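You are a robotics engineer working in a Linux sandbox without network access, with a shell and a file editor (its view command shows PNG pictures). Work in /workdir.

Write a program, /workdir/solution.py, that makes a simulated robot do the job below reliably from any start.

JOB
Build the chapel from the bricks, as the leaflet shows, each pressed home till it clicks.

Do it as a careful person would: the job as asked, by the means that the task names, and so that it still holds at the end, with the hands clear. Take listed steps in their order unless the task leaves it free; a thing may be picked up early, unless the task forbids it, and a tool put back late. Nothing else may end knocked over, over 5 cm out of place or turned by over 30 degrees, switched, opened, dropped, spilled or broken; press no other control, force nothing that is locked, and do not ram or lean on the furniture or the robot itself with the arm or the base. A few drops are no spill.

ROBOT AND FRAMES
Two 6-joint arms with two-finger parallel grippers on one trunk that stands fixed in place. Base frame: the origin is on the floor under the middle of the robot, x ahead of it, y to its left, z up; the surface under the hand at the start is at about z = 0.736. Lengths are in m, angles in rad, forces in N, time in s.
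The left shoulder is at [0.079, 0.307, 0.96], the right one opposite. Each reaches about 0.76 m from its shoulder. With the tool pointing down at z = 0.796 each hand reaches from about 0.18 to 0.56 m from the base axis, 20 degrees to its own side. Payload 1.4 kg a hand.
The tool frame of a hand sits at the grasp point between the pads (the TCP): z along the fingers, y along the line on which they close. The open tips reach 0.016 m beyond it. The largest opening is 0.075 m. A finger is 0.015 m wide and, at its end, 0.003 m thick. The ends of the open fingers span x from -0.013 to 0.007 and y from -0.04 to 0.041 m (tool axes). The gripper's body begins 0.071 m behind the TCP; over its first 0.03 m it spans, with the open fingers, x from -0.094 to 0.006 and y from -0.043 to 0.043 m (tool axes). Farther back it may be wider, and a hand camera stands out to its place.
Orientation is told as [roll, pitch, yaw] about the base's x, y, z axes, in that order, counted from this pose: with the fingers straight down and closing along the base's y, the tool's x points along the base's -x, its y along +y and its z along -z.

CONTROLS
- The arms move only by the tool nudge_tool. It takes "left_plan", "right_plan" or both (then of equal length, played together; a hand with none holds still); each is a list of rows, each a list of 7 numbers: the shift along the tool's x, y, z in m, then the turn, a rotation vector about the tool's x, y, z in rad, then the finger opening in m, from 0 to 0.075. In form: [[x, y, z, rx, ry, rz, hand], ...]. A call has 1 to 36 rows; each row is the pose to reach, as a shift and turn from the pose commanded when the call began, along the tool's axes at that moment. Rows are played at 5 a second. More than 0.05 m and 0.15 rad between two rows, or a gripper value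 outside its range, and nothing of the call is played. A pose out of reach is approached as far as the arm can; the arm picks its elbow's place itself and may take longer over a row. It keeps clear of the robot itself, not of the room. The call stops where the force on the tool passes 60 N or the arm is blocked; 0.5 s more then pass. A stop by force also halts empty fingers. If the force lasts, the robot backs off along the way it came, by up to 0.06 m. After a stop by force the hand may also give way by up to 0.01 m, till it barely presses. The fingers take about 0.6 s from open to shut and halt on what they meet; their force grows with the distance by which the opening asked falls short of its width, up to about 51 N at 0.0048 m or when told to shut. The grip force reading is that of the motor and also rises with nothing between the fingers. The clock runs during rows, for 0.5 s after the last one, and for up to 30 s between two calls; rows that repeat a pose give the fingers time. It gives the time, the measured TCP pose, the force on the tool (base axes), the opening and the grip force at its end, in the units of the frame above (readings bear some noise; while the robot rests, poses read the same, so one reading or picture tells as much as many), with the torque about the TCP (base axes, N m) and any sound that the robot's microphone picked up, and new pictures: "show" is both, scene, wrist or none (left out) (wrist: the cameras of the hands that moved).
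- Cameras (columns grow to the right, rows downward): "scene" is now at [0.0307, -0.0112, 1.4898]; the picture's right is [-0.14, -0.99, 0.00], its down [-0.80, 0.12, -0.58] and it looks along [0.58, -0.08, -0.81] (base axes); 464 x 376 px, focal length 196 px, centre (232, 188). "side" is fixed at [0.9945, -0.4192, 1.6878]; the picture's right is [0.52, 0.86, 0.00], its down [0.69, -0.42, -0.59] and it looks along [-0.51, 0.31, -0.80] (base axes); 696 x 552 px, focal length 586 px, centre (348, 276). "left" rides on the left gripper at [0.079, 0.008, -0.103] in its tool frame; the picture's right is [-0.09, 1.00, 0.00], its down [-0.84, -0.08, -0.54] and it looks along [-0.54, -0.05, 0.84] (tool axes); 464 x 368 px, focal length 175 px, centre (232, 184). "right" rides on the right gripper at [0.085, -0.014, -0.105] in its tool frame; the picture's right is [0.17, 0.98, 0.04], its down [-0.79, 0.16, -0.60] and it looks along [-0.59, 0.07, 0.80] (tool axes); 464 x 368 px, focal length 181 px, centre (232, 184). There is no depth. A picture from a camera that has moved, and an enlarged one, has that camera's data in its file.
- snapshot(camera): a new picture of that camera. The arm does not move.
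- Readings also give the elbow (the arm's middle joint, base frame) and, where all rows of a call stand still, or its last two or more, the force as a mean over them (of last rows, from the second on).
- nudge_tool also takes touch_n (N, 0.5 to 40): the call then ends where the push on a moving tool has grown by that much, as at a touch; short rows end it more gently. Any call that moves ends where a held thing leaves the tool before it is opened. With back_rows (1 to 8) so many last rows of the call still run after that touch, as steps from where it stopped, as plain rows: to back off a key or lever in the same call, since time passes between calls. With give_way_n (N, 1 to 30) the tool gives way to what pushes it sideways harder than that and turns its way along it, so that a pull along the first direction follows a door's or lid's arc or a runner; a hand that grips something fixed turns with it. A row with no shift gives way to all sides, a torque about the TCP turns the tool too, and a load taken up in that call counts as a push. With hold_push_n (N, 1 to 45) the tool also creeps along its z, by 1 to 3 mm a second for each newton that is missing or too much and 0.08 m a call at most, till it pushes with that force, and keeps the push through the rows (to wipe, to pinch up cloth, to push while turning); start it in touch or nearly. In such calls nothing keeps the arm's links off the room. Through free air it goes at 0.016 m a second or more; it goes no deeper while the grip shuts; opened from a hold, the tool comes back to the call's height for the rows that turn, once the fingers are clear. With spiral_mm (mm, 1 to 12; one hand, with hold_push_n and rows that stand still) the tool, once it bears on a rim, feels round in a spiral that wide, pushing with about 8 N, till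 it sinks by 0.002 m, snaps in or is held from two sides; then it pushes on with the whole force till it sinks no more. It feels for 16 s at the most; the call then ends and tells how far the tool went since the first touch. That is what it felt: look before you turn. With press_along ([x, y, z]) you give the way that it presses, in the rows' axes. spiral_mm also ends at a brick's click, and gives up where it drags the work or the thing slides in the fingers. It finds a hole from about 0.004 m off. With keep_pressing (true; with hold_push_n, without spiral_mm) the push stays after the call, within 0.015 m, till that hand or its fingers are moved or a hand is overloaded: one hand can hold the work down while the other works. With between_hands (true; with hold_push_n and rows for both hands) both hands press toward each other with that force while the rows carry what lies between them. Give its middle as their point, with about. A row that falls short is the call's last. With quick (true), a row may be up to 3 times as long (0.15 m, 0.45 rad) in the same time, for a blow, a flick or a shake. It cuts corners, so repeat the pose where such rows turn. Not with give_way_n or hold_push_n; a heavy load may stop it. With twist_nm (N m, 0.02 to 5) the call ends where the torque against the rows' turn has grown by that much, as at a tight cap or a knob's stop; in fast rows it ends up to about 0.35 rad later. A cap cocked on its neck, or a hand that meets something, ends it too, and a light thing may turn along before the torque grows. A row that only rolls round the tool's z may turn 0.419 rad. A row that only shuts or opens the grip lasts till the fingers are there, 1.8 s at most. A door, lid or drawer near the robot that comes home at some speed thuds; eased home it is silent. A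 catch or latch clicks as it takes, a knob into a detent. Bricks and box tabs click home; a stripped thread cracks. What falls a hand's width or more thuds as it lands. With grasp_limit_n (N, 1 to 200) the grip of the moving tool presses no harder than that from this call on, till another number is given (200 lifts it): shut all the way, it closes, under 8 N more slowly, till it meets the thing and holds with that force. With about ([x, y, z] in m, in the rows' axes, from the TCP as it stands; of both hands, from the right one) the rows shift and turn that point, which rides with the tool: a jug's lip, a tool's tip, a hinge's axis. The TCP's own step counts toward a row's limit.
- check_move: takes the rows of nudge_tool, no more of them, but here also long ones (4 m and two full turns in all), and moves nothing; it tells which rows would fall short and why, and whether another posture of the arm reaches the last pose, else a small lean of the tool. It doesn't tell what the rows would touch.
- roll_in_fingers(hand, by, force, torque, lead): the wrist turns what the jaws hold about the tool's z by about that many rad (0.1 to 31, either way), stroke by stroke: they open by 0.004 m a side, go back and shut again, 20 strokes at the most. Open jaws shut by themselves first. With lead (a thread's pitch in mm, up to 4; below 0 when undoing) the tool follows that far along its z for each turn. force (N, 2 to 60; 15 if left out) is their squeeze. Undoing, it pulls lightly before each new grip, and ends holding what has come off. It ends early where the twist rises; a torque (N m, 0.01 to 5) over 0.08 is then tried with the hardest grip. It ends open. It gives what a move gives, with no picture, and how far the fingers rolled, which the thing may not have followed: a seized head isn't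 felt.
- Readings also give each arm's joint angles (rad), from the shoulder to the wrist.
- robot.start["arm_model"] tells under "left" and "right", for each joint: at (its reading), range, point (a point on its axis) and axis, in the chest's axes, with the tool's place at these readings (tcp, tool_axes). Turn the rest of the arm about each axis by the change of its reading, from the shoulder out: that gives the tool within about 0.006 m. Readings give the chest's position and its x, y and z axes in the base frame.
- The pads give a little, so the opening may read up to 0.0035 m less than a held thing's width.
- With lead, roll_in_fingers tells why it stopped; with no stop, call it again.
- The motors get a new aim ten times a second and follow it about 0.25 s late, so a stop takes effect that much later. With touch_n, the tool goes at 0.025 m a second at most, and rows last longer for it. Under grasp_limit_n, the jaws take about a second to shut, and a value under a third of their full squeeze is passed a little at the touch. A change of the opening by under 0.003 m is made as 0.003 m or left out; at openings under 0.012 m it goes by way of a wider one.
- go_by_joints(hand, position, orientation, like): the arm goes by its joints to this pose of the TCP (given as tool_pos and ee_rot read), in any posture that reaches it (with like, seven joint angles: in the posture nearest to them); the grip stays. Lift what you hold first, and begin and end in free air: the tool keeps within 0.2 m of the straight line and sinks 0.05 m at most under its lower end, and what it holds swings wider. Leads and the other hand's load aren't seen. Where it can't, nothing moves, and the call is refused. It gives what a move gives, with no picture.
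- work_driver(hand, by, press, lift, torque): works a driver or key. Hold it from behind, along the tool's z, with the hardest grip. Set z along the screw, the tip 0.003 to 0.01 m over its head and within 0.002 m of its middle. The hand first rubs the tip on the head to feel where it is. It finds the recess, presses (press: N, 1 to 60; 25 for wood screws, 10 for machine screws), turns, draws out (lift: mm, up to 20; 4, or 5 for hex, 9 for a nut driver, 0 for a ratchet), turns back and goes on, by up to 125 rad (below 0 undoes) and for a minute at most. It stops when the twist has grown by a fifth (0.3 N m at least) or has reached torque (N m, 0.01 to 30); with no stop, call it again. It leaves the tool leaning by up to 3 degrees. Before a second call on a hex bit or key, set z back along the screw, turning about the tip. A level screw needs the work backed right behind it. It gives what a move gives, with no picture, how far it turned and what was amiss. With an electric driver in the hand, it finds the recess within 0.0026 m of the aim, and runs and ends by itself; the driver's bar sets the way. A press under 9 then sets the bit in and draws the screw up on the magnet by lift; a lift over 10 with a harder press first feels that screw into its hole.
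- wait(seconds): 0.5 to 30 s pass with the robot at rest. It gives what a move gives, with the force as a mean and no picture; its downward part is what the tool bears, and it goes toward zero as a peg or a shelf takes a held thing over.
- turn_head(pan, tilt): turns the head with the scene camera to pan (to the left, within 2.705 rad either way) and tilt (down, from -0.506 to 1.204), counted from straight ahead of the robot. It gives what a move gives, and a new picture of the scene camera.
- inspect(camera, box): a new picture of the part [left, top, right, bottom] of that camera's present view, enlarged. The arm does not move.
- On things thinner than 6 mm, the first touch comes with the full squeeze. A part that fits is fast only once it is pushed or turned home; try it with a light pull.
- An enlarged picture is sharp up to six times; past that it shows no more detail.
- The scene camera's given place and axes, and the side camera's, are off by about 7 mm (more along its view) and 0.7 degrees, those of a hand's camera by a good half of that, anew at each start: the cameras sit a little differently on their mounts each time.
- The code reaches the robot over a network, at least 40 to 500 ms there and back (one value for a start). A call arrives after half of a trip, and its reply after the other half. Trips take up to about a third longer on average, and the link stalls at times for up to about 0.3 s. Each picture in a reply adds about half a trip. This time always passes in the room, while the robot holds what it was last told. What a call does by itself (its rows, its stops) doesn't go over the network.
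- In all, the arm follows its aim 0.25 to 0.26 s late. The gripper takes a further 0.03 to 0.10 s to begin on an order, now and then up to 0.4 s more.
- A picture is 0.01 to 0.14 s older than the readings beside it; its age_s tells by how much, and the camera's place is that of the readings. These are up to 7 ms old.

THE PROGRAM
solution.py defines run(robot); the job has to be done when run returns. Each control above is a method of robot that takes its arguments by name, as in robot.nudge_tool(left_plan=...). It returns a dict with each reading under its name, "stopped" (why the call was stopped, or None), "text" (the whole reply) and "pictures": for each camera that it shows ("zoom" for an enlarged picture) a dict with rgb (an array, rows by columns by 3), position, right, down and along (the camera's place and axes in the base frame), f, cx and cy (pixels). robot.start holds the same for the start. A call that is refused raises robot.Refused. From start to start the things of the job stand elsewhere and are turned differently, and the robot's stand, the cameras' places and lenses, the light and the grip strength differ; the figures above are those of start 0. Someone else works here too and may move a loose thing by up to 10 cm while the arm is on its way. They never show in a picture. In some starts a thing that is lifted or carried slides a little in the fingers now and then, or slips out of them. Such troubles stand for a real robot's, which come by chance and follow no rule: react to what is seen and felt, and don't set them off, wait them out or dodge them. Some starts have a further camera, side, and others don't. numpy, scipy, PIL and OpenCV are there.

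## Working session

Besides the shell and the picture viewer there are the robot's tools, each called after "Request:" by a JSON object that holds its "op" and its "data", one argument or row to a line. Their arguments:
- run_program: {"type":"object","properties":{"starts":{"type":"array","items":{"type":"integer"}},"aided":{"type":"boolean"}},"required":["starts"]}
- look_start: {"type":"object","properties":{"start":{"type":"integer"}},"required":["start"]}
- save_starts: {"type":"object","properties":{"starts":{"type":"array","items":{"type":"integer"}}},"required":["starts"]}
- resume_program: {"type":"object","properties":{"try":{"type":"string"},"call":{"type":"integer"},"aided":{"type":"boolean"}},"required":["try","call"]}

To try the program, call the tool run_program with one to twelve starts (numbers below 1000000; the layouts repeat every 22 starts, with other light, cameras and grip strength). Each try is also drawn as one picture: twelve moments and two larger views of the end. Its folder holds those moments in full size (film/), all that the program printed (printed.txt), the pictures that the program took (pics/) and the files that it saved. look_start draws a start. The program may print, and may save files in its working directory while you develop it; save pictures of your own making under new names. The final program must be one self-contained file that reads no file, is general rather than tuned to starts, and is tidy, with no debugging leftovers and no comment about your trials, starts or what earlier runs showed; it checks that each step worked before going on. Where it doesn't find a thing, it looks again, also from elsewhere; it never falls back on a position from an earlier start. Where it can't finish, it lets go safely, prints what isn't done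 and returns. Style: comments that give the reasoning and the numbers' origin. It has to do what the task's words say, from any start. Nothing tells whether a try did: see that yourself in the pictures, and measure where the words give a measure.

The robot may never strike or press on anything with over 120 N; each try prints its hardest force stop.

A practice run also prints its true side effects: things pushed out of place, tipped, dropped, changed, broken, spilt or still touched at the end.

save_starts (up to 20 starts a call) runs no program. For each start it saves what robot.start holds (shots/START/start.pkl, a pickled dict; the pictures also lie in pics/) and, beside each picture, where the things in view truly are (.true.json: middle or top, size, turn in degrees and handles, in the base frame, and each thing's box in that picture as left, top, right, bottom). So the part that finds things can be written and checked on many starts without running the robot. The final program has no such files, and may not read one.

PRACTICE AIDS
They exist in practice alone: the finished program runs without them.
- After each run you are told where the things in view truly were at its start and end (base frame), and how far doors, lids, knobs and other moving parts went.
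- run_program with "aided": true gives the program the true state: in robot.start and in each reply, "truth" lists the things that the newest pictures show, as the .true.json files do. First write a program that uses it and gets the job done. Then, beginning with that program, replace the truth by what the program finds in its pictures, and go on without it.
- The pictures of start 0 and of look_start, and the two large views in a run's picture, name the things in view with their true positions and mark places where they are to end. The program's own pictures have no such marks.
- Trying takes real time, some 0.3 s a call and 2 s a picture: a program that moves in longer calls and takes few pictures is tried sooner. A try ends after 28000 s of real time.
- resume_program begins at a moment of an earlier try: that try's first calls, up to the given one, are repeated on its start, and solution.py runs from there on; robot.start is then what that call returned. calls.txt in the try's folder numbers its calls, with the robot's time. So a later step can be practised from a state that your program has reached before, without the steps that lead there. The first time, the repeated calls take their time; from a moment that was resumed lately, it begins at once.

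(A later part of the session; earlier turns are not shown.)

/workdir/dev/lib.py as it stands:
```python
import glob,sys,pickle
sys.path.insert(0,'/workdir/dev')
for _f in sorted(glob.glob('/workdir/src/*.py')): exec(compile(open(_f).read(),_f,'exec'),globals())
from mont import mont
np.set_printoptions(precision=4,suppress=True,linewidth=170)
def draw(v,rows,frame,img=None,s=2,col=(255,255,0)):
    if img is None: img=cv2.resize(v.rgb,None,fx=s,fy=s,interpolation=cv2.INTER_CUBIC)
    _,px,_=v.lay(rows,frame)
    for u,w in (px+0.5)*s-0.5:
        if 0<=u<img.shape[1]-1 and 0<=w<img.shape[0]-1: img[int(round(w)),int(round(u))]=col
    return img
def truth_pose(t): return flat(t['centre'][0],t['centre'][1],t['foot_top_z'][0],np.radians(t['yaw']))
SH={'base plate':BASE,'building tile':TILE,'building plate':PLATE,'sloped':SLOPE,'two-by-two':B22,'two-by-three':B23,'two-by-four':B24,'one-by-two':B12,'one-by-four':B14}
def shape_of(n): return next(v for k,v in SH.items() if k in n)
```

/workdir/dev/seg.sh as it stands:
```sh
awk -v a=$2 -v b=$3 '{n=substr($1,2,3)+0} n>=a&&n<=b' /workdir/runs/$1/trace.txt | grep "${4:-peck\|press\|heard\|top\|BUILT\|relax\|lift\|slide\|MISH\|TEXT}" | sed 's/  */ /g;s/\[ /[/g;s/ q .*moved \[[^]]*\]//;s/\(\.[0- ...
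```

Request:
{"op": "run_program", "data": {
  "starts": [68,71,74,75,76,77]
}}

```text
start 68: the program ran to its end; ended at 1502 s after 877 calls; force stops 0; side effects: none; picture: runs/042_start68/film.png
truly, at the start (base frame, m): green base plate middle [0.422, 0.015, 0.751], turned 93.0 degrees; beige two-by-two building tile middle [0.564, 0.038, 0.749], turned 155.0 degrees; brown two-by-two brick middle [0.277, -0.092, 0.758], turned -11.0 degrees; grey two-by-three brick middle [0.365, 0.496, 0.758], turned 149.0 degrees; grey two-by-three brick middle [0.455, 0.299, 0.758], turned -98.0 degrees; blue two-by-three brick middle [0.449, -0.345, 0.758], turned -74.0 degrees; brown two-by-two brick middle [0.585, 0.241, 0.758], turned 98.0 degrees; purple two-by-three brick middle [0.605, -0.029, 0.758], turned -139.0 degrees; white two-by-four brick middle [0.374, -0.386, 0.758], turned -137.0 degrees; white two-by-four brick middle [0.515, -0.149, 0.758], turned -159.0 degrees; red two-by-three sloped brick middle [0.453, 0.447, 0.758], turned -108.0 degrees; white two-by-two brick middle [0.618, 0.079, 0.758], turned -164.0 degrees; red two-by-three sloped brick middle [0.542, -0.312, 0.758], turned -173.0 degrees; light blue two-by-two brick middle [0.543, 0.094, 0.758], turned -66.0 degrees; red two-by-two building plate middle [0.285, -0.153, 0.751], turned 72.0 degrees; yellow one-by-two brick middle [0.309, -0.251, 0.758], turned -97.0 degrees
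truly, at the end (base frame, m): green base plate middle [0.336, 0.015, 0.751], turned 75.0 degrees; beige two-by-two building tile middle [0.321, 0.02, 0.756], turned 75.0 degrees; brown two-by-two brick middle [0.352, 0.011, 0.764], turned -15.0 degrees; grey two-by-three brick middle [0.342, -0.027, 0.764], turned 75.0 degrees; grey two-by-three brick middle [0.362, 0.05, 0.764], turned 75.0 degrees; blue two-by-three brick middle [0.362, 0.05, 0.783], turned 75.0 degrees; brown two-by-two brick middle [0.352, 0.011, 0.783], turned -15.0 degrees; purple two-by-three brick middle [0.342, -0.027, 0.783], turned -105.0 degrees; white two-by-four brick middle [0.344, -0.02, 0.802], turned -105.0 degrees; white two-by-four brick middle [0.36, 0.042, 0.802], turned -105.0 degrees; red two-by-three sloped brick middle [0.342, -0.027, 0.822], turned -105.0 degrees; white two-by-two brick middle [0.352, 0.011, 0.822], turned 165.0 degrees; red two-by-three sloped brick middle [0.362, 0.05, 0.822], turned 75.0 degrees; light blue two-by-two brick middle [0.352, 0.011, 0.841], turned -15.0 degrees; red two-by-two building plate middle [0.352, 0.011, 0.854], turned 75.0 degrees; yellow one-by-two brick middle [0.345, 0.014, 0.924], turned -105.0 degrees
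The chapel is built.

start 71: the program ran to its end; ended at 1514 s after 944 calls; force stops 0; side effects: none; picture: runs/042_start71/film.png
truly, at the start (base frame, m): green base plate middle [0.462, -0.058, 0.753], turned 164.0 degrees; beige two-by-two building tile middle [0.455, 0.034, 0.751], turned -145.0 degrees; brown two-by-two brick middle [0.341, -0.004, 0.759], turned -136.0 degrees; grey two-by-three brick middle [0.536, 0.115, 0.759], turned 81.0 degrees; grey two-by-three brick middle [0.369, 0.111, 0.759], turned 58.0 degrees; blue two-by-three brick middle [0.44, 0.32, 0.759], turned -65.0 degrees; brown two-by-two brick middle [0.679, -0.088, 0.759], turned -72.0 degrees; purple two-by-three brick middle [0.585, -0.125, 0.759], turned -157.0 degrees; white two-by-four brick middle [0.49, -0.451, 0.759], turned 180.0 degrees; white two-by-four brick middle [0.343, 0.396, 0.759], turned -169.0 degrees; red two-by-three sloped brick middle [0.344, -0.175, 0.759], turned -10.0 degrees; white two-by-two brick middle [0.683, -0.196, 0.759], turned -74.0 degrees; red two-by-three sloped brick middle [0.492, 0.189, 0.759], turned -165.0 degrees; light blue two-by-two brick middle [0.539, -0.202, 0.759], turned -153.0 degrees; red two-by-two building plate middle [0.453, -0.214, 0.753], turned 48.0 degrees; yellow one-by-two brick middle [0.711, 0.412, 0.759], turned 48.0 degrees
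truly, at the end (base frame, m): green base plate middle [0.35, -0.023, 0.753], turned 88.0 degrees; beige two-by-two building tile middle [0.334, -0.022, 0.757], turned -92.0 degrees; brown two-by-two brick middle [0.366, -0.024, 0.766], turned -92.0 degrees; grey two-by-three brick middle [0.365, -0.063, 0.766], turned 88.0 degrees; grey two-by-three brick middle [0.368, 0.016, 0.766], turned 88.0 degrees; blue two-by-three brick middle [0.368, 0.016, 0.785], turned -92.0 degrees; brown two-by-two brick middle [0.366, -0.024, 0.785], turned -2.0 degrees; purple two-by-three brick middle [0.365, -0.063, 0.785], turned -92.0 degrees; white two-by-four brick middle [0.365, -0.056, 0.804], turned -92.0 degrees; white two-by-four brick middle [0.368, 0.008, 0.804], turned 88.0 degrees; red two-by-three sloped brick middle [0.368, 0.016, 0.823], turned 87.0 degrees; white two-by-two brick middle [0.366, -0.024, 0.823], turned -2.0 degrees; red two-by-three sloped brick middle [0.365, -0.063, 0.823], turned -92.0 degrees; light blue two-by-two brick middle [0.366, -0.024, 0.842], turned -92.0 degrees; red two-by-two building plate middle [0.366, -0.024, 0.855], turned 87.0 degrees; yellow one-by-two brick middle [0.359, -0.024, 0.926], turned -93.0 degrees
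The chapel is built.

start 74: the program ran to its end; ended at 1677 s after 980 calls; force stops 0; side effects: none; picture: runs/042_start74/film.png
truly, at the start (base frame, m): green base plate middle [0.536, -0.143, 0.746], turned 99.0 degrees; beige two-by-two building tile middle [0.438, -0.557, 0.744], turned 35.0 degrees; brown two-by-two brick middle [0.526, -0.32, 0.753], turned -56.0 degrees; grey two-by-three brick middle [0.488, 0.279, 0.753], turned -113.0 degrees; grey two-by-three brick middle [0.781, 0.226, 0.753], turned -56.0 degrees; blue two-by-three brick middle [0.396, -0.48, 0.753], turned -67.0 degrees; brown two-by-two brick middle [0.272, -0.27, 0.753], turned 165.0 degrees; purple two-by-three brick middle [0.709, -0.443, 0.753], turned 27.0 degrees; white two-by-four brick middle [0.659, -0.19, 0.753], turned -166.0 degrees; white two-by-four brick middle [0.319, -0.049, 0.753], turned -171.0 degrees; red two-by-three sloped brick middle [0.623, -0.026, 0.753], turned -86.0 degrees; white two-by-two brick middle [0.471, 0.17, 0.753], turned -59.0 degrees; red two-by-three sloped brick middle [0.536, 0.32, 0.753], turned 155.0 degrees; light blue two-by-two brick middle [0.331, 0.011, 0.753], turned -168.0 degrees; red two-by-two building plate middle [0.646, -0.091, 0.746], turned -110.0 degrees; yellow one-by-two brick middle [0.591, -0.543, 0.753], turned 90.0 degrees
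truly, at the end (base frame, m): green base plate middle [0.355, 0.067, 0.746], turned -107.0 degrees; beige two-by-two building tile middle [0.34, 0.071, 0.751], turned 163.0 degrees; brown two-by-two brick middle [0.37, 0.062, 0.778], turned -17.0 degrees; grey two-by-three brick middle [0.382, 0.1, 0.759], turned 73.0 degrees; grey two-by-three brick middle [0.359, 0.024, 0.759], turned 73.0 degrees; blue two-by-three brick middle [0.382, 0.1, 0.778], turned 73.0 degrees; brown two-by-two brick middle [0.37, 0.062, 0.759], turned 163.0 degrees; purple two-by-three brick middle [0.359, 0.024, 0.778], turned 73.0 degrees; white two-by-four brick middle [0.361, 0.031, 0.798], turned -107.0 degrees; white two-by-four brick middle [0.38, 0.092, 0.798], turned 73.0 degrees; red two-by-three sloped brick middle [0.382, 0.1, 0.817], turned 73.0 degrees; white two-by-two brick middle [0.371, 0.062, 0.817], turned -17.0 degrees; red two-by-three sloped brick middle [0.359, 0.024, 0.817], turned -107.0 degrees; light blue two-by-two brick middle [0.371, 0.062, 0.836], turned 163.0 degrees; red two-by-two building plate middle [0.371, 0.062, 0.849], turned -17.0 degrees; yellow one-by-two brick middle [0.363, 0.065, 0.919], turned 73.0 degrees
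The chapel is built.

start 75: the program ran to its end; ended at 1467 s after 911 calls; force stops 0; side effects: none; picture: runs/042_start75/film.png
truly, at the start (base frame, m): green base plate middle [0.348, -0.049, 0.738], turned -143.0 degrees; beige two-by-two building tile middle [0.487, -0.59, 0.736], turned 22.0 degrees; brown two-by-two brick middle [0.379, -0.338, 0.744], turned -71.0 degrees; grey two-by-three brick middle [0.205, -0.486, 0.744], turned 105.0 degrees; grey two-by-three brick middle [0.515, -0.32, 0.744], turned -63.0 degrees; blue two-by-three brick middle [0.601, -0.212, 0.744], turned 157.0 degrees; brown two-by-two brick middle [0.264, -0.384, 0.744], turned 81.0 degrees; purple two-by-three brick middle [0.463, 0.018, 0.744], turned 2.0 degrees; white two-by-four brick middle [0.34, -0.447, 0.744], turned 64.0 degrees; white two-by-four brick middle [0.437, -0.123, 0.744], turned 91.0 degrees; red two-by-three sloped brick middle [0.668, 0.009, 0.744], turned -71.0 degrees; white two-by-two brick middle [0.509, 0.308, 0.744], turned -172.0 degrees; red two-by-three sloped brick middle [0.517, -0.166, 0.744], turned -137.0 degrees; light blue two-by-two brick middle [0.57, 0.055, 0.744], turned -92.0 degrees; red two-by-two building plate middle [0.545, -0.512, 0.738], turned 109.0 degrees; yellow one-by-two brick middle [0.362, 0.248, 0.744], turned -18.0 degrees
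truly, at the end (base frame, m): green base plate middle [0.33, -0.031, 0.738], turned -76.0 degrees; beige two-by-two building tile middle [0.315, -0.035, 0.742], turned -166.0 degrees; brown two-by-two brick middle [0.346, -0.027, 0.751], turned 14.0 degrees; grey two-by-three brick middle [0.355, -0.066, 0.751], turned 104.0 degrees; grey two-by-three brick middle [0.336, 0.012, 0.751], turned 104.0 degrees; blue two-by-three brick middle [0.336, 0.012, 0.77], turned -76.0 degrees; brown two-by-two brick middle [0.346, -0.027, 0.77], turned -76.0 degrees; purple two-by-three brick middle [0.355, -0.066, 0.77], turned -76.0 degrees; white two-by-four brick middle [0.353, -0.058, 0.789], turned -76.0 degrees; white two-by-four brick middle [0.338, 0.004, 0.789], turned 104.0 degrees; red two-by-three sloped brick middle [0.355, -0.066, 0.808], turned -76.0 degrees; white two-by-two brick middle [0.346, -0.027, 0.808], turned 104.0 degrees; red two-by-three sloped brick middle [0.336, 0.012, 0.808], turned 104.0 degrees; light blue two-by-two brick middle [0.346, -0.027, 0.828], turned -167.0 degrees; red two-by-two building plate middle [0.346, -0.027, 0.84], turned 103.0 degrees; yellow one-by-two brick middle [0.338, -0.029, 0.872], turned -77.0 degrees
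The chapel is built.

start 76: the program ran to its end; ended at 1788 s after 1054 calls; force stops 0; side effects: none; picture: runs/042_start76/film.png
truly, at the start (base frame, m): green base plate middle [0.457, -0.04, 0.746], turned 95.0 degrees; beige two-by-two building tile middle [0.576, -0.09, 0.744], turned -27.0 degrees; brown two-by-two brick middle [0.487, -0.418, 0.753], turned 171.0 degrees; grey two-by-three brick middle [0.559, -0.153, 0.753], turned -11.0 degrees; grey two-by-three brick middle [0.491, 0.201, 0.753], turned -124.0 degrees; blue two-by-three brick middle [0.594, 0.267, 0.753], turned -92.0 degrees; brown two-by-two brick middle [0.36, 0.11, 0.753], turned -10.0 degrees; purple two-by-three brick middle [0.37, -0.174, 0.753], turned -152.0 degrees; white two-by-four brick middle [0.463, 0.283, 0.753], turned -41.0 degrees; white two-by-four brick middle [0.338, 0.012, 0.753], turned 113.0 degrees; red two-by-three sloped brick middle [0.696, -0.13, 0.753], turned 19.0 degrees; white two-by-two brick middle [0.258, 0.186, 0.753], turned -169.0 degrees; red two-by-three sloped brick middle [0.486, -0.342, 0.753], turned 161.0 degrees; light blue two-by-two brick middle [0.4, 0.193, 0.753], turned -169.0 degrees; red two-by-two building plate middle [0.666, -0.223, 0.746], turned 40.0 degrees; yellow one-by-two brick middle [0.308, 0.345, 0.753], turned 13.0 degrees
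truly, at the end (base frame, m): green base plate middle [0.337, -0.006, 0.746], turned 74.0 degrees; beige two-by-two building tile middle [0.322, -0.002, 0.751], turned -16.0 degrees; brown two-by-two brick middle [0.353, -0.011, 0.778], turned -106.0 degrees; grey two-by-three brick middle [0.342, -0.049, 0.759], turned 74.0 degrees; grey two-by-three brick middle [0.364, 0.028, 0.759], turned 74.0 degrees; blue two-by-three brick middle [0.364, 0.028, 0.778], turned -106.0 degrees; brown two-by-two brick middle [0.353, -0.011, 0.759], turned -16.0 degrees; purple two-by-three brick middle [0.342, -0.049, 0.778], turned -106.0 degrees; white two-by-four brick middle [0.344, -0.042, 0.798], turned -106.0 degrees; white two-by-four brick middle [0.362, 0.02, 0.798], turned 74.0 degrees; red two-by-three sloped brick middle [0.342, -0.049, 0.817], turned -106.0 degrees; white two-by-two brick middle [0.353, -0.011, 0.817], turned 164.0 degrees; red two-by-three sloped brick middle [0.364, 0.028, 0.817], turned 74.0 degrees; light blue two-by-two brick middle [0.353, -0.011, 0.836], turned 164.0 degrees; red two-by-two building plate middle [0.353, -0.011, 0.849], turned 74.0 degrees; yellow one-by-two brick middle [0.346, -0.008, 0.881], turned -106.0 degrees
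The chapel is built.

start 77: the program ran to its end; ended at 1583 s after 978 calls; force stops 0; side effects: none; picture: runs/042_start77/film.png
truly, at the start (base frame, m): green base plate middle [0.624, -0.023, 0.755], turned 116.0 degrees; beige two-by-two building tile middle [0.415, -0.253, 0.753], turned 74.0 degrees; brown two-by-two brick middle [0.439, -0.376, 0.761], turned -164.0 degrees; grey two-by-three brick middle [0.562, -0.529, 0.761], turned -79.0 degrees; grey two-by-three brick middle [0.308, 0.152, 0.761], turned 107.0 degrees; blue two-by-three brick middle [0.598, -0.263, 0.761], turned 83.0 degrees; brown two-by-two brick middle [0.775, 0.197, 0.761], turned 44.0 degrees; purple two-by-three brick middle [0.791, 0.293, 0.761], turned -162.0 degrees; white two-by-four brick middle [0.448, -0.134, 0.761], turned -137.0 degrees; white two-by-four brick middle [0.402, -0.003, 0.761], turned -158.0 degrees; red two-by-three sloped brick middle [0.688, -0.44, 0.761], turned -95.0 degrees; white two-by-two brick middle [0.582, -0.358, 0.761], turned 173.0 degrees; red two-by-three sloped brick middle [0.382, 0.172, 0.761], turned -170.0 degrees; light blue two-by-two brick middle [0.475, -0.23, 0.761], turned 8.0 degrees; red two-by-two building plate middle [0.68, -0.191, 0.755], turned -24.0 degrees; yellow one-by-two brick middle [0.487, 0.317, 0.761], turned 24.0 degrees
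truly, at the end (base frame, m): green base plate middle [0.324, -0.02, 0.755], turned 90.0 degrees; beige two-by-two building tile middle [0.308, -0.02, 0.759], turned 180.0 degrees; brown two-by-two brick middle [0.34, -0.02, 0.768], turned -90.0 degrees; grey two-by-three brick middle [0.34, -0.06, 0.768], turned 90.0 degrees; grey two-by-three brick middle [0.34, 0.02, 0.768], turned 90.0 degrees; blue two-by-three brick middle [0.34, 0.02, 0.787], turned -90.0 degrees; brown two-by-two brick middle [0.34, -0.02, 0.787], turned 0.0 degrees; purple two-by-three brick middle [0.34, -0.06, 0.787], turned 90.0 degrees; white two-by-four brick middle [0.34, -0.052, 0.806], turned -90.0 degrees; white two-by-four brick middle [0.34, 0.012, 0.806], turned 90.0 degrees; red two-by-three sloped brick middle [0.34, -0.06, 0.825], turned -90.0 degrees; white two-by-two brick middle [0.34, -0.02, 0.825], turned -91.0 degrees; red two-by-three sloped brick middle [0.341, 0.02, 0.825], turned 90.0 degrees; light blue two-by-two brick middle [0.34, -0.02, 0.845], turned 89.0 degrees; red two-by-two building plate middle [0.34, -0.02, 0.857], turned 89.0 degrees; yellow one-by-two brick middle [0.332, -0.02, 0.928], turned -91.0 degrees
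The chapel is built.
```

```bash
cd /workdir && python3 dev/sum.py 042
```

```text
start68 9 5 4 4! 6 3 3 5 6 4 5 3 3 3 15 7 4 4 | clicks 19 rakes 0 other ["[099] 'pop, click'"]  real 1890.35 cpu 133.67
start71 5 5 4 1 3 14 8 9 5 2 4 2 3 5 3 3 9 10 | clicks 18 rakes 2 other []  real 1941.57 cpu 145.69
start74 3 2 7 6 2 3 2 5 4 8 7 1 3 4 3 5 3 5 | clicks 18 rakes 1 other []  real 1990.51 cpu 227.12
     [020] beige 2x2 tile NW; [024] beige 2x2 tile NW; [028] beige 2x2 tile NW; [036] beige 2x2 tile NW
start75 5 3 3 5 2 4 3 9 5 5 5 2 6 4 4 3 6 7 | clicks 18 rakes 0 other []  real 1856.39 cpu 140.87
     [271] yellow 1x2 NW
start76 18 18 5 3 13 5 7 8! 2 7 3 5 2 5 5 7 14 1 | clicks 19 rakes 0 other ["[214] 'pop'"]  real 2185.02 cpu 141.11
start77 3 3 6 7 16 2 5 12 3 5 4 6 6 5 3 1 4 1 | clicks 18 rakes 2 other []  real 1925.45 cpu 164.91
     [110] grey 2x3 NW
```

View /workdir/tmp/a.png

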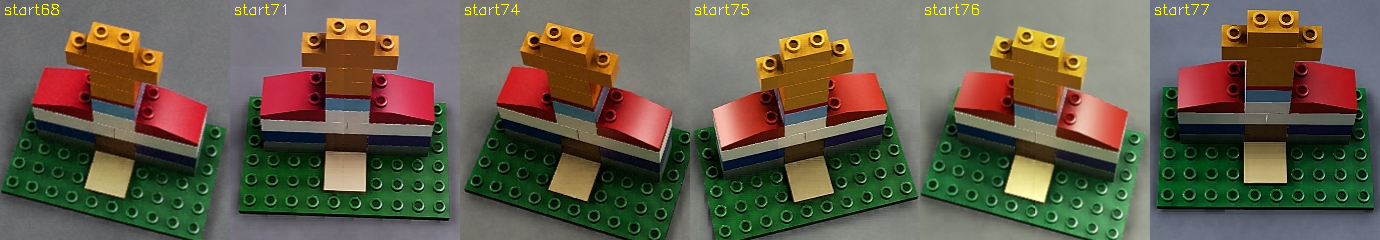

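View /workdir/runs/042_start68/film.png

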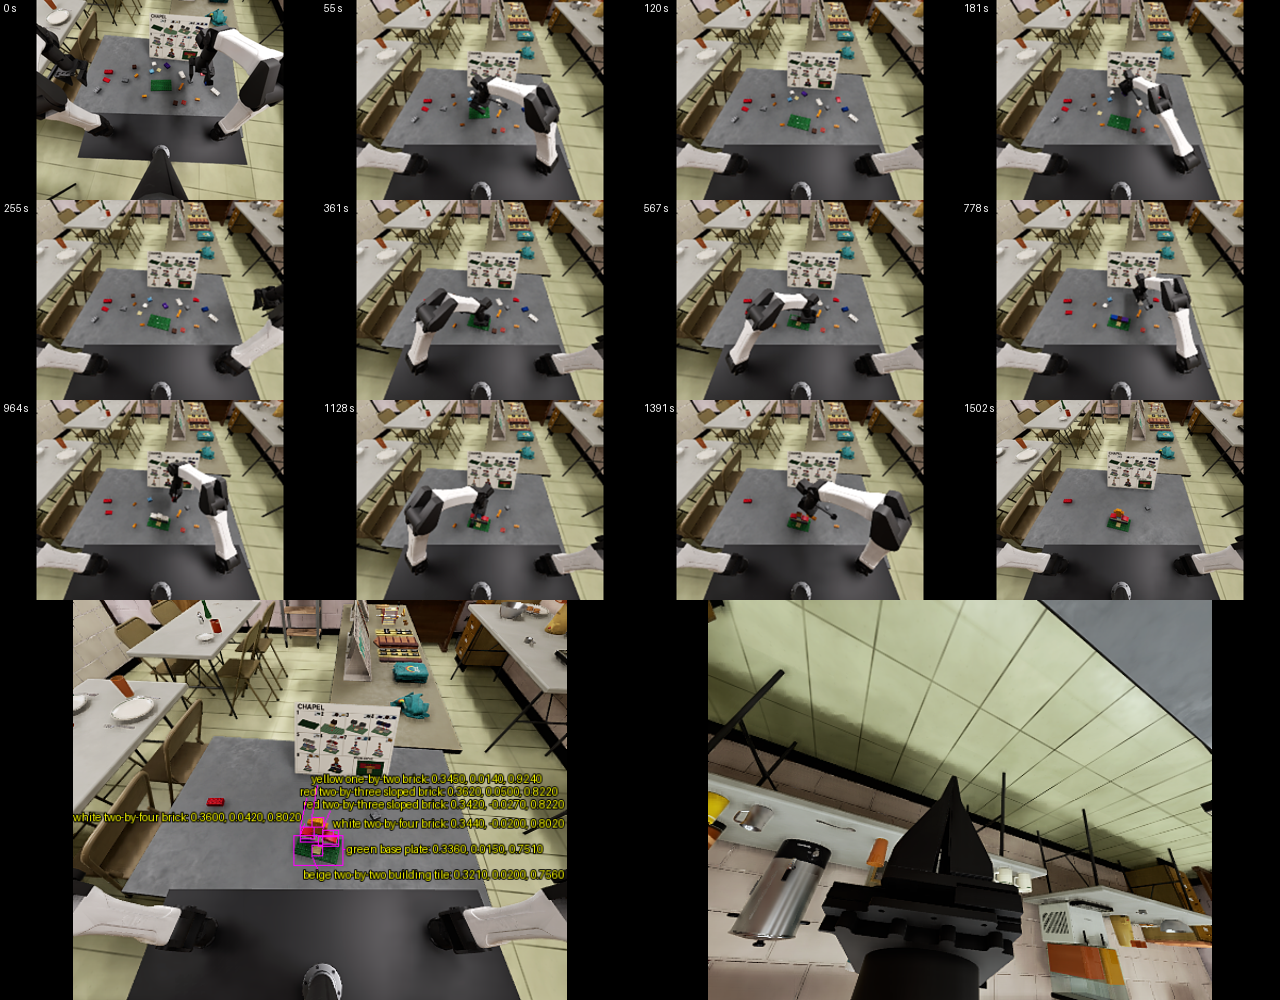

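```bash
cd /workdir && sh dev/seg.sh 042_start68 92 104; sh dev/seg.sh 042_start76 203 220; sh dev/seg.sh 042_start74 14 44 . 150; python3 dev/show.py 0.7 042_start74:20,24,28,36
```

```text
[096] peck 0 123456 [-3.1 -2.4 3.7 0.8 0.0 -0. ] [-2.2 -2.5 4.6 ] 
[097] peck 1 1234 [-0.6 1.0 3.8 0.4 0.2 0.1 ] [0.3 0.9 4.7] 
[098] peck 2 1234 [-1.4 2.1 3.8 0.6 0.1 -0.0] [-0.5 2.0 4.6] 
[099] peck 3 1234 [-1.0 0.1 -0.3 0.5 0.1 0.1] [-0.1 0.0 0.4] 
[099] heard 'pop, click'
[100] press 15 [-1.0 0.0 -0.4 0.6 0.1 0.1] [-0.1 0. 0.4 ] 0.5 [-1.7, 2.1, 12.3] 1 
[101] press 25 [-0.9 0.1 -0.3 0.6 0.1 0.1] [-0.0 0.0 0.4] 0.4 [-2.6, 2.3, 15.5] 1 
[102] press 36 [-1. 0.0 -0.4 0.6 0.2 0.1] [-0.0 -0.0 0.3] 0.4 [-1.3, 1.7, 16.5] 1 
[103] press 46 [-0.9 0.1 -0.4 0.5 0.2 0.1] [-0.0 0.0 0.3] 0.3 [-3.1, 0.8, 16.7] 1 
[104] press 54 [-0.9 0.0 -0.5 0.6 0.1 0.1] [-0.0 0. 0.3 ] 0.3 [-3.2, 1.1, 15.3] 1 

[203] peck 6 1234 [0.9 0.2 -0.6 0.4 0.4 0.4] [-0.1 0.1 0.3] 
[203] heard 'click'
[204] press 15 [1.0 0.3 -0.7 0.5 0.3 0.5] [-0.0 0.1 0.2] 0.2 [-0.3, -1.4, 15.9] 0 
[205] relaxed [0.9 0.2 -0.6 0.4 0.3 0.4] [-0.0 0.0 0.3]
[206] lift test [-0.1 -1. 0.8 -0. -0.1 -0.1] 13.3
[207] BUILT 7 purple 2x3 brick t 952.6 due 0
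[212] peck 0 123456 [-2.7 0.5 4.2 0.3 -0.2 -0.5 ] [-2.3 0.5 4.6 ] 
[213] peck 1 1234 [1.1 0.9 4.2 0.0 -0.0 0.0] [1.5 0.9 4.5] 
[214] peck 2 1234 [-0.6 0.6 4.0 0.1 -0.0 -0.2] [-0.2 0.6 4.4] 
[214] heard 'pop'
[215] press 15 [-0.7 0.5 4.1 0.1 -0.1 -0.2] [-0.3 0.5 4.4] 4.7 [-0.1, 0.6, 14.6] 2 
[216] press 25 [-0.5 0.6 4.0 0.0 -0.0 -0.1] [-0.1 0.5 4.3] 4.5 [-1.3, 1.0, 16.1] 2 
[217] relaxed [-0.7 0.6 3.9 0.0 -0.0 -0.2 ] [-0.3 0.5 4.3]
[218] peck 3 1234 [-2.2 -1.1 4.0 -0.0 0.0 -0.3] [-1.8 -1.1 4.4] 
[219] peck 4 1234 [-0.9 1.8 4.0 0.2 -0.0 -0.4] [-0.4 1.8 4.4] 
[220] peck 5 1234 [-0.9 0.4 4.0 0.2 -0.0 -0.3] [-0.4 0.4 4.4] 

[014] miss 1.5 1.0 7.5
[014] sight green base plate 0.9 [0.2 0. 0. 0.3 -0.2 -0. ]
[015] miss 0.0 0.0 6.3
[015] width 31.0 [0.3 -0.5 1.2 0. 0.2 0.2]
[015] held 0.9 [0.1 0.1 -0.5 0. -0.3 0.2]
[016] set down green base plate [330. 80.]
[017] sight green base plate 0.9 [3.6 -3.6 1.9 -0.1 -0.8 0. ]
[019] audit 0 [1171]
[019] survey 20 missing [] fallen ['2x2 tile[90 0]'] plate [334.8 77.4 740. -0. -0. -105.3] leftovers []
[019] take right beige 2x2 tile [414.4 -538.0] lean 50.0 t 149.6
[019] sight beige 2x2 tile 0.4 [2.2 0. -11.9 -0.6 -0.2 7.5]
[020] MISHAP the beige 2x2 tile is not where it was seen
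[021] audit 0 [1170]
[021] survey 19 missing [('beige', '2x2 tile')] fallen [] plate [334.8 77.4 740. -0. -0. -105.3] leftovers [[0.4, -0.5, 0.7]]
[022] search left -0.0 beige 2x2 tile (np.float64(0.848112125788585), np.float64(51.89822346661804), array([55.3, -34.5, 89.1, 9.6, -131.6, 21.9]))
[022] sight green base plate 0.8 [-0.5 0.2 2. -1.3 0.1 -0.2]
[023] take left beige 2x2 tile [283.6 25.1 ] lean 14.8 t 200.8
[023] sight beige 2x2 tile 0.5 [-15.3 19.9 3.7 7.5 -1. 12.2]
[024] MISHAP the beige 2x2 tile is not where it was seen
[025] audit 0 [1171]
[025] survey 19 missing [('beige', '2x2 tile')] fallen [] plate [334.8 77.4 740. -0. -0. -105.3] leftovers [[0.4, -0.5, 0.7]]
[026] search left -0.3 beige 2x2 tile None
[027] search right 0.3 beige 2x2 tile (np.float64(0.823604494416426), np.float64(49.58240331462195), array([-40.6, -162.4, 13.2, -100.6, -71.8, -28.2]
[027] take left beige 2x2 tile [184.9 167.7] lean 14.8 t 251.5
[027] sight beige 2x2 tile 0.3 [15. -20. -17.2 -6.4 -5.3 1.2]
[028] MISHAP the beige 2x2 tile is not where it was seen
[029] audit 0 [1170]
[029] survey 19 missing [('beige', '2x2 tile')] fallen [] plate [334.8 77.4 740. -0. -0. -105.3] leftovers [[0.4, -0.5, 0.7]]
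[030] search left -0.3 beige 2x2 tile None
[031] search right 0.3 beige 2x2 tile None
[032] search left -1.6 beige 2x2 tile (np.float64(0.742242623346343), np.float64(42.1861221304074), array([-6.7, -158.3, 9.5, -143.4, -23.1, 2.4]))
[033] search right 1.6 beige 2x2 tile None
[034] search left 0.4 beige 2x2 tile (np.float64(0.941383256674149), np.float64(58.58552987738565), array([76.2, -36. , 77.4, 17.9, -124.9, 19.3]))
[034] sight green base plate 0.9 [-0.3 0.1 1.9 -1.2 0.2 -0.1]
[035] take left beige 2x2 tile [278.5 6.6] lean 14.8 t 375.4
[035] sight beige 2x2 tile 0.4 [-3.9 21.4 -6. 8.1 -0.9 6.1]
[036] MISHAP the beige 2x2 tile is not where it was seen
[037] audit 0 [1172]
[037] survey 20 missing [] fallen [] plate [334.8 77.4 740. -0. -0. -105.3] leftovers []
[037] take right purple 2x3 brick [687.5 -428.4] lean 45.0 t 370.9
[037] sight purple 2x3 brick 0.7 [17.1 -1.9 0.9 -0.5 1. 1.7]
[038] take right white 2x4 brick [299.8 -40.5] lean 14.8 t 419.8
[038] sight white 2x4 brick 0.9 [-3.8 6.7 3.9 0.3 -0.5 -0.3]
[039] take right white 2x4 brick [296.6 -36.2] lean 14.8 t 424.5
[039] sight white 2x4 brick 0.8 [-0.5 2.2 -0.7 0.8 -0.1 0.5]
[040] sight white 2x4 brick 0.9 [-0.9 -0.2 -0.7 0.7 -0.4 -0.3]
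[041] miss 2.6 0.3 4.8
[041] width 62.8 [-1.7 -0.6 0.1 0.3 -0.5 0.2]
[041] held 0.9 [-0.2 0. 0. 0.2 -0.6 -0.1]
[042] set down white 2x4 brick [460. -100.]
[043] sight white 2x4 brick 0.9 [1.9 0.9 2.7 0.5 0.3 -0.3]
[044] take right white 2x4 brick [638.2 -178.5 ] lean 33.0 t 446.5
[044] sight white 2x4 brick 0.9 [-0.9 -1. -1. -0.5 -0.4 -0.1]
```

View /workdir/tmp/a.png

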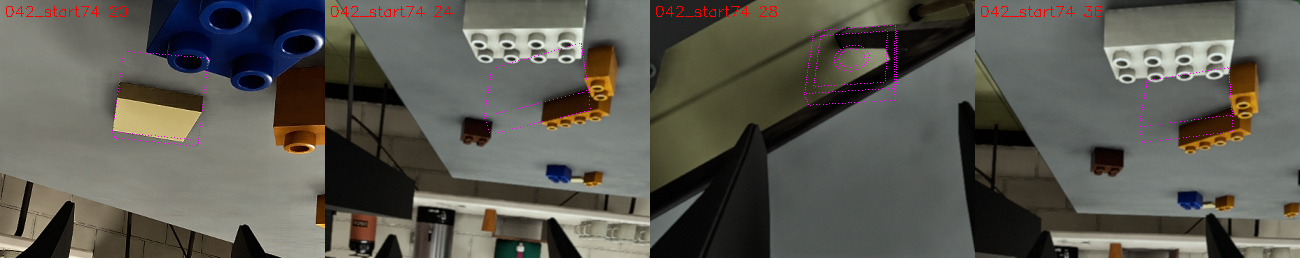

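```bash
cd /workdir && awk '/^def resting_places/,0' src/c_survey.py | head -150; grep -n "^def \|^class \|    def " src/c_survey.py src/e_room.py | cut -c1-90 | tr '\n' ';'; cat dev/seek.py dev/seekeval.py
```

```text
def resting_places(view, camera, table, pixel, known):
    """Where on the line of sight through a pixel a brick's middle would be if it lay on something, or against it."""
    ray, places = np.outer(np.arange(0.06, 0.6, 0.002), view.ray(pixel)), []
    for margin in (0, 0.012, 0.024):
        blocked = np.any([solid.hides(inverse(frame)[:3, 3], apply(inverse(frame), ray), margin) for solid, frame, _ in known]
                         + [apply(camera, ray)[:, 2] < table + 0.012], axis=0)
        place = ray[blocked.argmax() - 1]
        if not places or place[2] < 0.92 * places[-1][2]:
            places.append(place)
    return places


def find_strayed(view, camera, table, kind, colour, known, fingers):
    """The best sighting of a piece that may lie at any tilt and on anything; or None.

    known lists the other things in the picture, as (solid, pose in the camera's frame, colour).
    """
    unit = max(1, round(0.001 * view.f / (camera[2, 3] - table)))   # about a millimetre
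    own = tinted(view, colour) & ~grown(silhouettes(view, fingers), 2 * unit)
    # It is sought where edges in its colour crowd; those on known things that have that colour count for less.
    busy = saturate(np.hypot(*view.slopes(0.8)).max(axis=2) / 2) * grown(grown(own, -unit), 2 * unit)
    alike = [part for part in known if part[0] is not BASE and share(own, silhouettes(view, [part])) > 0.25]
    busy = cv2.GaussianBlur(busy * (1 - 0.7 * grown(silhouettes(view, alike), 3 * unit)), (0, 0), 12 * unit,
                            borderType=cv2.BORDER_CONSTANT)
    masked, shape = view.within(grown(own, 4 * unit)), Fallen(kind, (0, 0, 0))
    blinds = fingers + [(solid, frame, -0.002) for solid, frame, _ in known]
    core = shape.middle + 0.4 * (shape.corners - shape.middle)
    sightings, enough = [], 0.35 * busy.max()
    for _ in range(4):
        pixel = np.array(np.unravel_index(busy.argmax(), busy.shape))[::-1]
        if busy.max() <= enough:
            break
        cv2.circle(busy, pixel.tolist(), 26 * unit, 0, -1)
        for frame in sum((tumbled_trials(masked, shape, place)[:24] for place in resting_places(view, camera, table, pixel, known)), []):
            for reaches in ((0.004, 0.003, 0.0025, 0.002), (0.002, 0.0015, 0.0012, 0.001)):
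                frame = view.refine(seen_edges([(shape, np.eye(4))], frame, 0.0015, fingers), frame, [0.01] * 3 + [0.2] * 3, reaches)
            rows, shown = seen_edges([(shape, np.eye(4))], frame, 0.0015, blinds), silhouettes(view, [(shape, frame)])
            # It cannot lie within the table or another thing; but its distance may be overrated by some 4 %.
            nearest = shifted(frame, -0.04 * frame[:3, 3])
            sunk = (apply(camera @ nearest, shape.corners)[:, 2].min() < table - 0.002
                    or any(solid.holds(apply(inverse(other) @ nearest, core)).sum() > 2 for solid, other, _ in known))
            if len(rows) > 50 and share(own, shown) > 0.35 and not sunk and blemish(view, kind, frame, blinds) < 0.2:
                frame = view.refine(rows, frame, [0.01] * 3 + [0.2] * 3, (0.001, 0.0007))
                sightings.append(Sighting(view, camera, shape, frame, rows))
    sightings = [seen for seen in sightings if seen.quality > 0.72 and colour_miss(seen.colour, colour) < 7]
    return max(sightings, key=lambda seen: seen.worth, default=None)


class Overview:
    """What a picture from well above shows of the table, at about a pixel to the millimetre."""

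    def __init__(self, picture, camera, table):
        self.picture, self.camera, self.table = picture, camera, table
        self.view = View(picture)
        middle = np.zeros(self.view.rgb.shape[:2], np.uint8)
        corners = [(x, y, table) for x, y in ((0.3, -0.3), (0.6, -0.3), (0.6, 0.3), (0.3, 0.3))]
        cv2.fillConvexPoly(middle, np.int32(self.view.project(apply(inverse(camera), corners))), 1)
        self.bare = bare_table(self.view.rgb, middle > 0)
        top = cv2.fillConvexPoly(np.zeros_like(middle), cv2.convexHull(cv2.findNonZero(np.uint8(self.bare))), 1)
        self.things = top * ~self.bare
        self.things[np.flatnonzero(self.bare.mean(axis=1) > 0.6).max(initial=0):] = 0   # the robot's own beam
        self.outline = self.ground_outline(top)

    def ground_outline(self, mask):
        pixels = cv2.convexHull(cv2.findNonZero(np.uint8(mask)))[:, 0]
        return np.float32(on_level(self.view, self.camera, pixels, self.table)[:, :2])

    def covered(self, known):
        """The pixels that show any of known, a list of (shape, pose in the room)."""
        return silhouettes(self.view, [(shape, inverse(self.camera) @ frame) for shape, frame in known])

    def is_bare(self, shape, frame):
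        return share(self.bare, self.covered([(shape, frame)])) > 0.5

    def blobs(self, hidden, radius):
        """What lies on the table outside the mask hidden. Bricks have bare table about them; the pictures on the leaflet do not."""
        mask = grown(grown(self.things * ~hidden, -radius), radius)
        return mask & (cv2.blur(np.float32(self.bare), (81, 81)) > 0.15)

    def leaflet(self, known):
        """The leaflet as a list of one box, or of none. It is the big thing at the table's far side."""
        mask = self.things * ~self.covered(known)
        count, labels, stats, middles = cv2.connectedComponentsWithStats(np.uint8(grown(grown(mask, -25), 25)))
        far = [k for k in range(1, count) if on_level(self.view, self.camera, middles[k], self.table)[0] > 0.6]
        if not far:
            return []
        blob = labels == max(far, key=lambda k: stats[k, 4])
        self.things = self.things * ~grown(blob, 3)
        # Its foot is the straight part of the blob's lower border; bricks that touch it there are outvoted.
        columns = np.flatnonzero(blob.any(axis=0))
        rows = len(blob) - 1 - blob[::-1, columns].argmax(axis=0)
        border = on_level(self.view, self.camera, np.column_stack([columns, rows]), self.table)
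        pairs = np.random.default_rng(0).integers(len(border), size=(200, 2))
        lines = [flat(*border[a], np.arctan2(*(border[b] - border[a])[1::-1]) - np.pi / 2) for a, b in np.sort(pairs)[:, ::-1]]
        foot = max(lines, key=lambda line: (np.abs(apply(inverse(line), border)[:, 0]) < 0.005).sum())
        back, along, _ = apply(inverse(foot), border).T
        along = along[back < 0.03]   # higher up, the card looks wider than it is
        # The card leans back by a good 15 degrees and is 0.3 m high.
        middle = foot @ pose((0, (along.min() + along.max()) / 2, 0), (0, np.radians(15), 0)) @ pose((0.1, 0, 0.16))
        return [(middle, (0.1, np.ptp(along) / 2 + 0.01, 0.18))]

    def base_plate(self, parts):
        """The pose of the base plate with what is built on it, or None."""
        red, green, blue = np.moveaxis(self.view.rgb.astype(np.int16), 2, 0)
        greens = grown(grown(self.things * (green > 1.2 * red + 8) * (green > 1.15 * blue + 8), 7), -7)
        count, labels, stats, _ = cv2.connectedComponentsWithStats(np.uint8(greens))
        best, spread = (0.5, None), (0.01, 0.01, 0.002, 0.01, 0.01, 0.1)
        for label in np.argsort(-stats[1:, 4])[:2] + 1:
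            mask = labels == label
            if stats[label, 4] < 1500 or self.bare[grown(mask, 25) & ~mask].mean() < 0.15:
                continue
            ground = on_level(self.view, self.camera, np.argwhere(mask)[:, ::-1], self.table + THIN)
            (x, y), _, angle = cv2.minAreaRect(np.float32(ground[:, :2]))
            view = View(cropped(self.picture, stats[label, :2] - 120, stats[label, :2] + stats[label, 2:4] + 80))
            for yaw in np.radians(angle) + np.arange(2 if len(parts) == 1 else 4) * np.pi / 2:
                seen, quality = locate(view, parts, inverse(self.camera) @ flat(x, y, self.table, yaw), 0.025,
                                       spread, turns=np.radians([-2, 0, 2]), keep=4)
                if quality > best[0]:
                    best = (quality, view, seen)
        return best[1] and self.camera @ locate_on_studs(best[1], parts, best[2], 0.002, spread)[0]

    def loose_pieces(self, known):
        """Sightings of all small shapes but those in known."""
        count, labels, stats, _ = cv2.connectedComponentsWithStats(np.uint8(self.blobs(self.covered(known), 4)))
        trials = []
        for label in range(1, count):
            if stats[label, 4] < 200:
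                continue
            pixels = np.argwhere(labels == label)[:, ::-1]
            # A blob too big for one brick may be several that touch: search it cell by cell.
            cell = 110 if stats[label, 4] < 4500 and stats[label, 2:4].max() < 110 else 45
            cells = (pixels - pixels.min(axis=0)) // cell @ (1, 1000)
            for key in np.unique(cells):
                part = pixels[cells == key]
                if len(part) >= 200:
                    low = np.maximum(part.min(axis=0) - 70, 0)
                    view = View(cropped(self.picture, low, part.max(axis=0) + 70))
                    patch = np.zeros(view.rgb.shape[:2], np.uint8)
                    patch[part[:, 1] - low[1], part[:, 0] - low[0]] = 1
                    trials += search_patch(view, self.camera, grown(patch, 2), self.table)
        found, taken, covered = [], [footprint(*part) for part in known], self.covered(known)
        for sighting in sorted(trials, key=lambda s: -s.worth):
            ground = footprint(sighting.shape, sighting.frame)
            if all(overlap(ground, other) < 1e-4 for other in taken):
                own = self.covered([(sighting.shape, sighting.frame)])
                if self.bare[grown(own, 16) & ~grown(own, 6)].mean() > 0.3 and (self.bare | covered)[own].mean() < 0.5:
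                    found.append(sighting)
                    taken.append(ground)
                    covered |= grown(own, 3)
        return found
src/c_survey.py:5:def footprint(shape, frame):;src/c_survey.py:10:def overlap(one, other):;src/c_survey.py:14:def on_level(view, camera, pixels, height):;src/c_survey.py:20:def mosaic(tiles):;src/c_survey.py:39:def cropped(picture, low, high):;src/c_survey.py:45:def bare_table(rgb, middle):;src/c_survey.py:58:def edge_headings(view, camera, mask, height):;src/c_survey.py:78:def silhouettes(view, parts):;src/c_survey.py:88:def grown(mask, by):;src/c_survey.py:92:def share(mask, region):;src/c_survey.py:96:def colour_of(view, shape, frame):;src/c_survey.py:127:def colour_miss(colour, name):;src/c_survey.py:142:class Sighting:;src/c_survey.py:145:    def __init__(self, view, camera, shape, frame, rows):;src/c_survey.py:161:def search_patch(view, camera, mask, table):;src/c_survey.py:189:def locate(view, parts, frame, radius, spread, turns=(0,), lifts=(0,),;src/c_survey.py:229:def track(view, parts, frame, radius, blinds):;src/c_survey.py:238:def locate_on_studs(view, parts, frame, radius, spread, blinds=(), **s;src/c_survey.py:240:    def support(at):;src/c_survey.py:254:def locate_widely(view, parts, frame, blinds):;src/c_survey.py:265:def chapel_support(view, frame, count, blinds=()):;src/c_survey.py:271:def tinted(view, colour):;src/c_survey.py:280:def blemish(view, kind, frame, blinds):;src/c_survey.py:294:def tumbled_trials(view, shape, place):;src/c_survey.py:312:def resting_places(view, camera, table, pixel, known):;src/c_survey.py:324:def find_strayed(view, camera, table, kind, colour, known, fingers):;src/c_survey.py:360:class Overview:;src/c_survey.py:363:    def __init__(self, picture, camera, table):;src/c_survey.py:375: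    def ground_outline(self, mask):;src/c_survey.py:379:    def covered(self, known):;src/c_survey.py:383:    def is_bare(self, shape, frame):;src/c_survey.py:386:    def blobs(self, hidden, radius):;src/c_survey.py:391:    def leaflet(self, known):;src/c_survey.py:413:    def base_plate(self, parts):;src/c_survey.py:433:    def loose_pieces(self, known):;src/c_survey.py:463:    def leftovers(self, known):;src/e_room.py:10:class Boxes:;src/e_room.py:13:    def __init__(self, boxes):;src/e_room.py:18:    def gap(self, balls):;src/e_room.py:24:def box_of(shape, frame, wider=0):;src/e_room.py:28:def carried(frame, balls):;src/e_room.py:32:def underside(shape):;src/e_room.py:49:def hand_balls(arm, opening):;src/e_room.py:55:def clearance(arm, joints, hand, boxes):;src/e_room.py:66:def fits(arm, tool, opening, boxes, margin=0.006, spare=0.004):;src/e_room.py:70:def find_route(arm, goal, hand, boxes):;src/e_room.py:72:    def headroom(tool):;src/e_room.py:103:def hand_pose(tip, heading, lean=UPRIGHT, twist=0):;src/e_room.py:109:def tip_overhang(lean):;src/e_room.py:114:def grasps_of(shape, lean=UPRIGHT, crosswise=False):;src/e_room.py:130:def toward_end(shape, grasp, end):;src/e_room.py:136:def grip_height(shape, lean):;src/e_room.py:143:def fallen_grasps(shape, lean, turning=False):;src/e_room.py:160:def chapel_grasps(built, lean):;src/e_room.py:177:def facing(arm, grasp, spot, swing):;src/e_room.py:185:def can_take(arm, frame, grasp, boxes):;src/e_room.py:194:def can_build(arm, place, grasp):;src/e_room.py:204:def same_places(step):;src/e_room.py:211:class Piece:;src/e_room.py:212:    def __init__(self, shape, colour, frame):;src/e_room.py:220:def named(sightings, stock):;src/e_room.py:228:def strayed_piece(kind, colour, frame):;src/e_room.py:239:class Room:;src/e_room.py:242: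    def __init__(self):;src/e_room.py:252:    def boxes(self, without=(), site=None, ahead=0):;src/e_room.py:264:    def queue(self):;src/e_room.py:271:    def is_in_place(self, piece):;src/e_room.py:277:    def direct(self, frame, step, site, boxes):;src/e_room.py:286:    def at_its_turn(self, piece, site):;src/e_room.py:292:    def is_handy(self, piece, site):;src/e_room.py:296:    def holds(self, piece, frame, boxes):;src/e_room.py:309:    def crowding(self, piece):;src/e_room.py:315:    def free_spots(self, piece, site):;src/e_room.py:327:    def righting(self, piece, site):;src/e_room.py:333:        def landings(arm, grasp):;src/e_room.py:337:        def turns(frame):;src/e_room.py:350:    def detour(self, piece, site):;src/e_room.py:367:    def strokes(self, piece, arm):;src/e_room.py:381:    def rake(self, piece):;src/e_room.py:400:    def spot_for(self, arm):;src/e_room.py:411:    def in_the_way(self, site, margin=0.016):;src/e_room.py:415:    def suits(self, site, which=any):;src/e_room.py:420:    def plate_carry(self, site):;src/e_room.py:427:    def choose_site(self):;src/e_room.py:450:def off_plate(site, points):;import sys,glob,time; sys.path.insert(0,'/workdir/dev')
from show import *
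def loadk(run,n):
    d=pickle.load(open(f'/workdir/runs/{run}/k{int(n):03d}_seek.pkl','rb')); v=View.__new__(View); v.__dict__.update(d['view'])
    return v,d['camera'],[(SHP[k],c) for k,c in d['sorts']],[(SHP[s],f,c) for s,f,c in d['known']]
def fs(v,cam,sorts,known): return find_strayed(v,cam,TABLE,*sorts[0],[k for k in known if k[2]],[(a,b,.001) for a,b,c in known if not c])
def one(run,n,s=.75):
    v,cam,sorts,known=loadk(run,n); t=time.time(); r=fs(v,cam,sorts,known); img=v.rgb.copy()
    if r: G=inverse(cam)@r.frame; draw(v,seen_edges([(r.shape,np.eye(4))],G,.0008,[(a,b,0) for a,b,_ in known]),G,img,1,(0,255,255))
    img=cv2.resize(img,None,fx=s,fy=s,interpolation=cv2.INTER_AREA); cv2.putText(img,f'{run[9:]}:{n} '+(f'q{r.quality:.2f} w{r.worth:.0f}' if r else '-')+f' {time.time()-t:.0f}s',(3,12),0,.45,(255,255,0)); return img
if __name__=='__main__':
    ims=[one(a.split(':')[0],n) for a in sys.argv[1:] for n in a.split(':')[1].split(',')]
    ims+=[0*ims[0]]*(-len(ims)%4 if len(ims)>4 else 0); cv2.imwrite('/workdir/tmp/a.png',np.vstack([np.hstack(ims[i:i+4]) for i in range(0,len(ims),4)])[...,::-1])
import sys,re,os; sys.path.insert(0,'/workdir/dev')
from seek import *
from multiprocessing import Pool
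def cases(pat):
    out=[]
    for run in sorted(glob.glob(f'/workdir/runs/{pat}_start*')):
        if not os.path.exists(run+'/trace.txt'): continue
        T=[];ep=None
        for l in open(run+'/trace.txt'):
            if re.match(r'\[\d+\] survey',l): T=[]; ep=int(l[1:l.index(']')])
            m=re.match(r'\[\d+\] TRUE (.*?) \[(.*?)\] tilt (\S+)',l)
            if m: T.append((m[1],np.array(m[2].split(),float),float(m[3]) if m[3]!='None' else 0))
            m=re.match(r'\[(\d+)\]\s+search',l)
            if m and T and os.path.exists(f'{run}/k{m[1]}_seek.pkl') and not (out and out[-1][:1]+out[-1][2:3]==(os.path.basename(run),int(m[1]))): out.append((os.path.basename(run),ep,int(m[1]),list(T)))
    return out
def job(c):
    run,ep,n,T=c; v,cam,sorts,known=loadk(run,n); t=time.process_time(); r=fs(v,cam,sorts,known); t=time.process_time()-t
    if not r: return sorts[0][1]+' '+sorts[0][0].name[:7],'-',t,None
    P=cam@next(f for s,f,c in known if s is BASE); mid=apply(inverse(P)@r.frame,r.shape.middle)*1000
    nm,c,tilt=min(T,key=lambda t:norm(t[1]-mid)); d=norm(c-mid); dt=abs(np.degrees(tilt_of(r.frame))-tilt)
    ok=d<14+.04*norm(c) and dt<14
    return sorts[0][1]+' '+sorts[0][0].name[:7],f'{"+" if ok else "X"}{r.quality*100:.0f}/{r.worth:.0f}'+('' if ok else f'(d{d:.0f},t{dt:.0f})'),t,ok
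if __name__=='__main__':
    C=cases(sys.argv[1]); E={}
    C=[c for c in C if E.setdefault(c[:2],[]).append(1) or len(E[c[:2]])<=6]
    C=[c for c in C if not any(c[0]==r and a<c[1]<b for r,a,b in(('034_start24',414,999),('034_start24',137,150),('034_start15',330,999),('034_start32',316,999),('034_start9',173,999)))]
    with Pool(2) as p: R=p.map(job,C,1)
    last=None
    for c,r in zip(C,R):
        if c[:2]!=last: print(f'\n{c[0][:3]}_{c[0][9:]}:{c[2]} {r[0]}:',end=''); last=c[:2]
        print('',r[1],end='')
    print('\ngood',sum(r[3]==True for r in R),'bad',sum(r[3]==False for r in R),'n',len(R),'time',np.mean([r[2] for r in R]))
```

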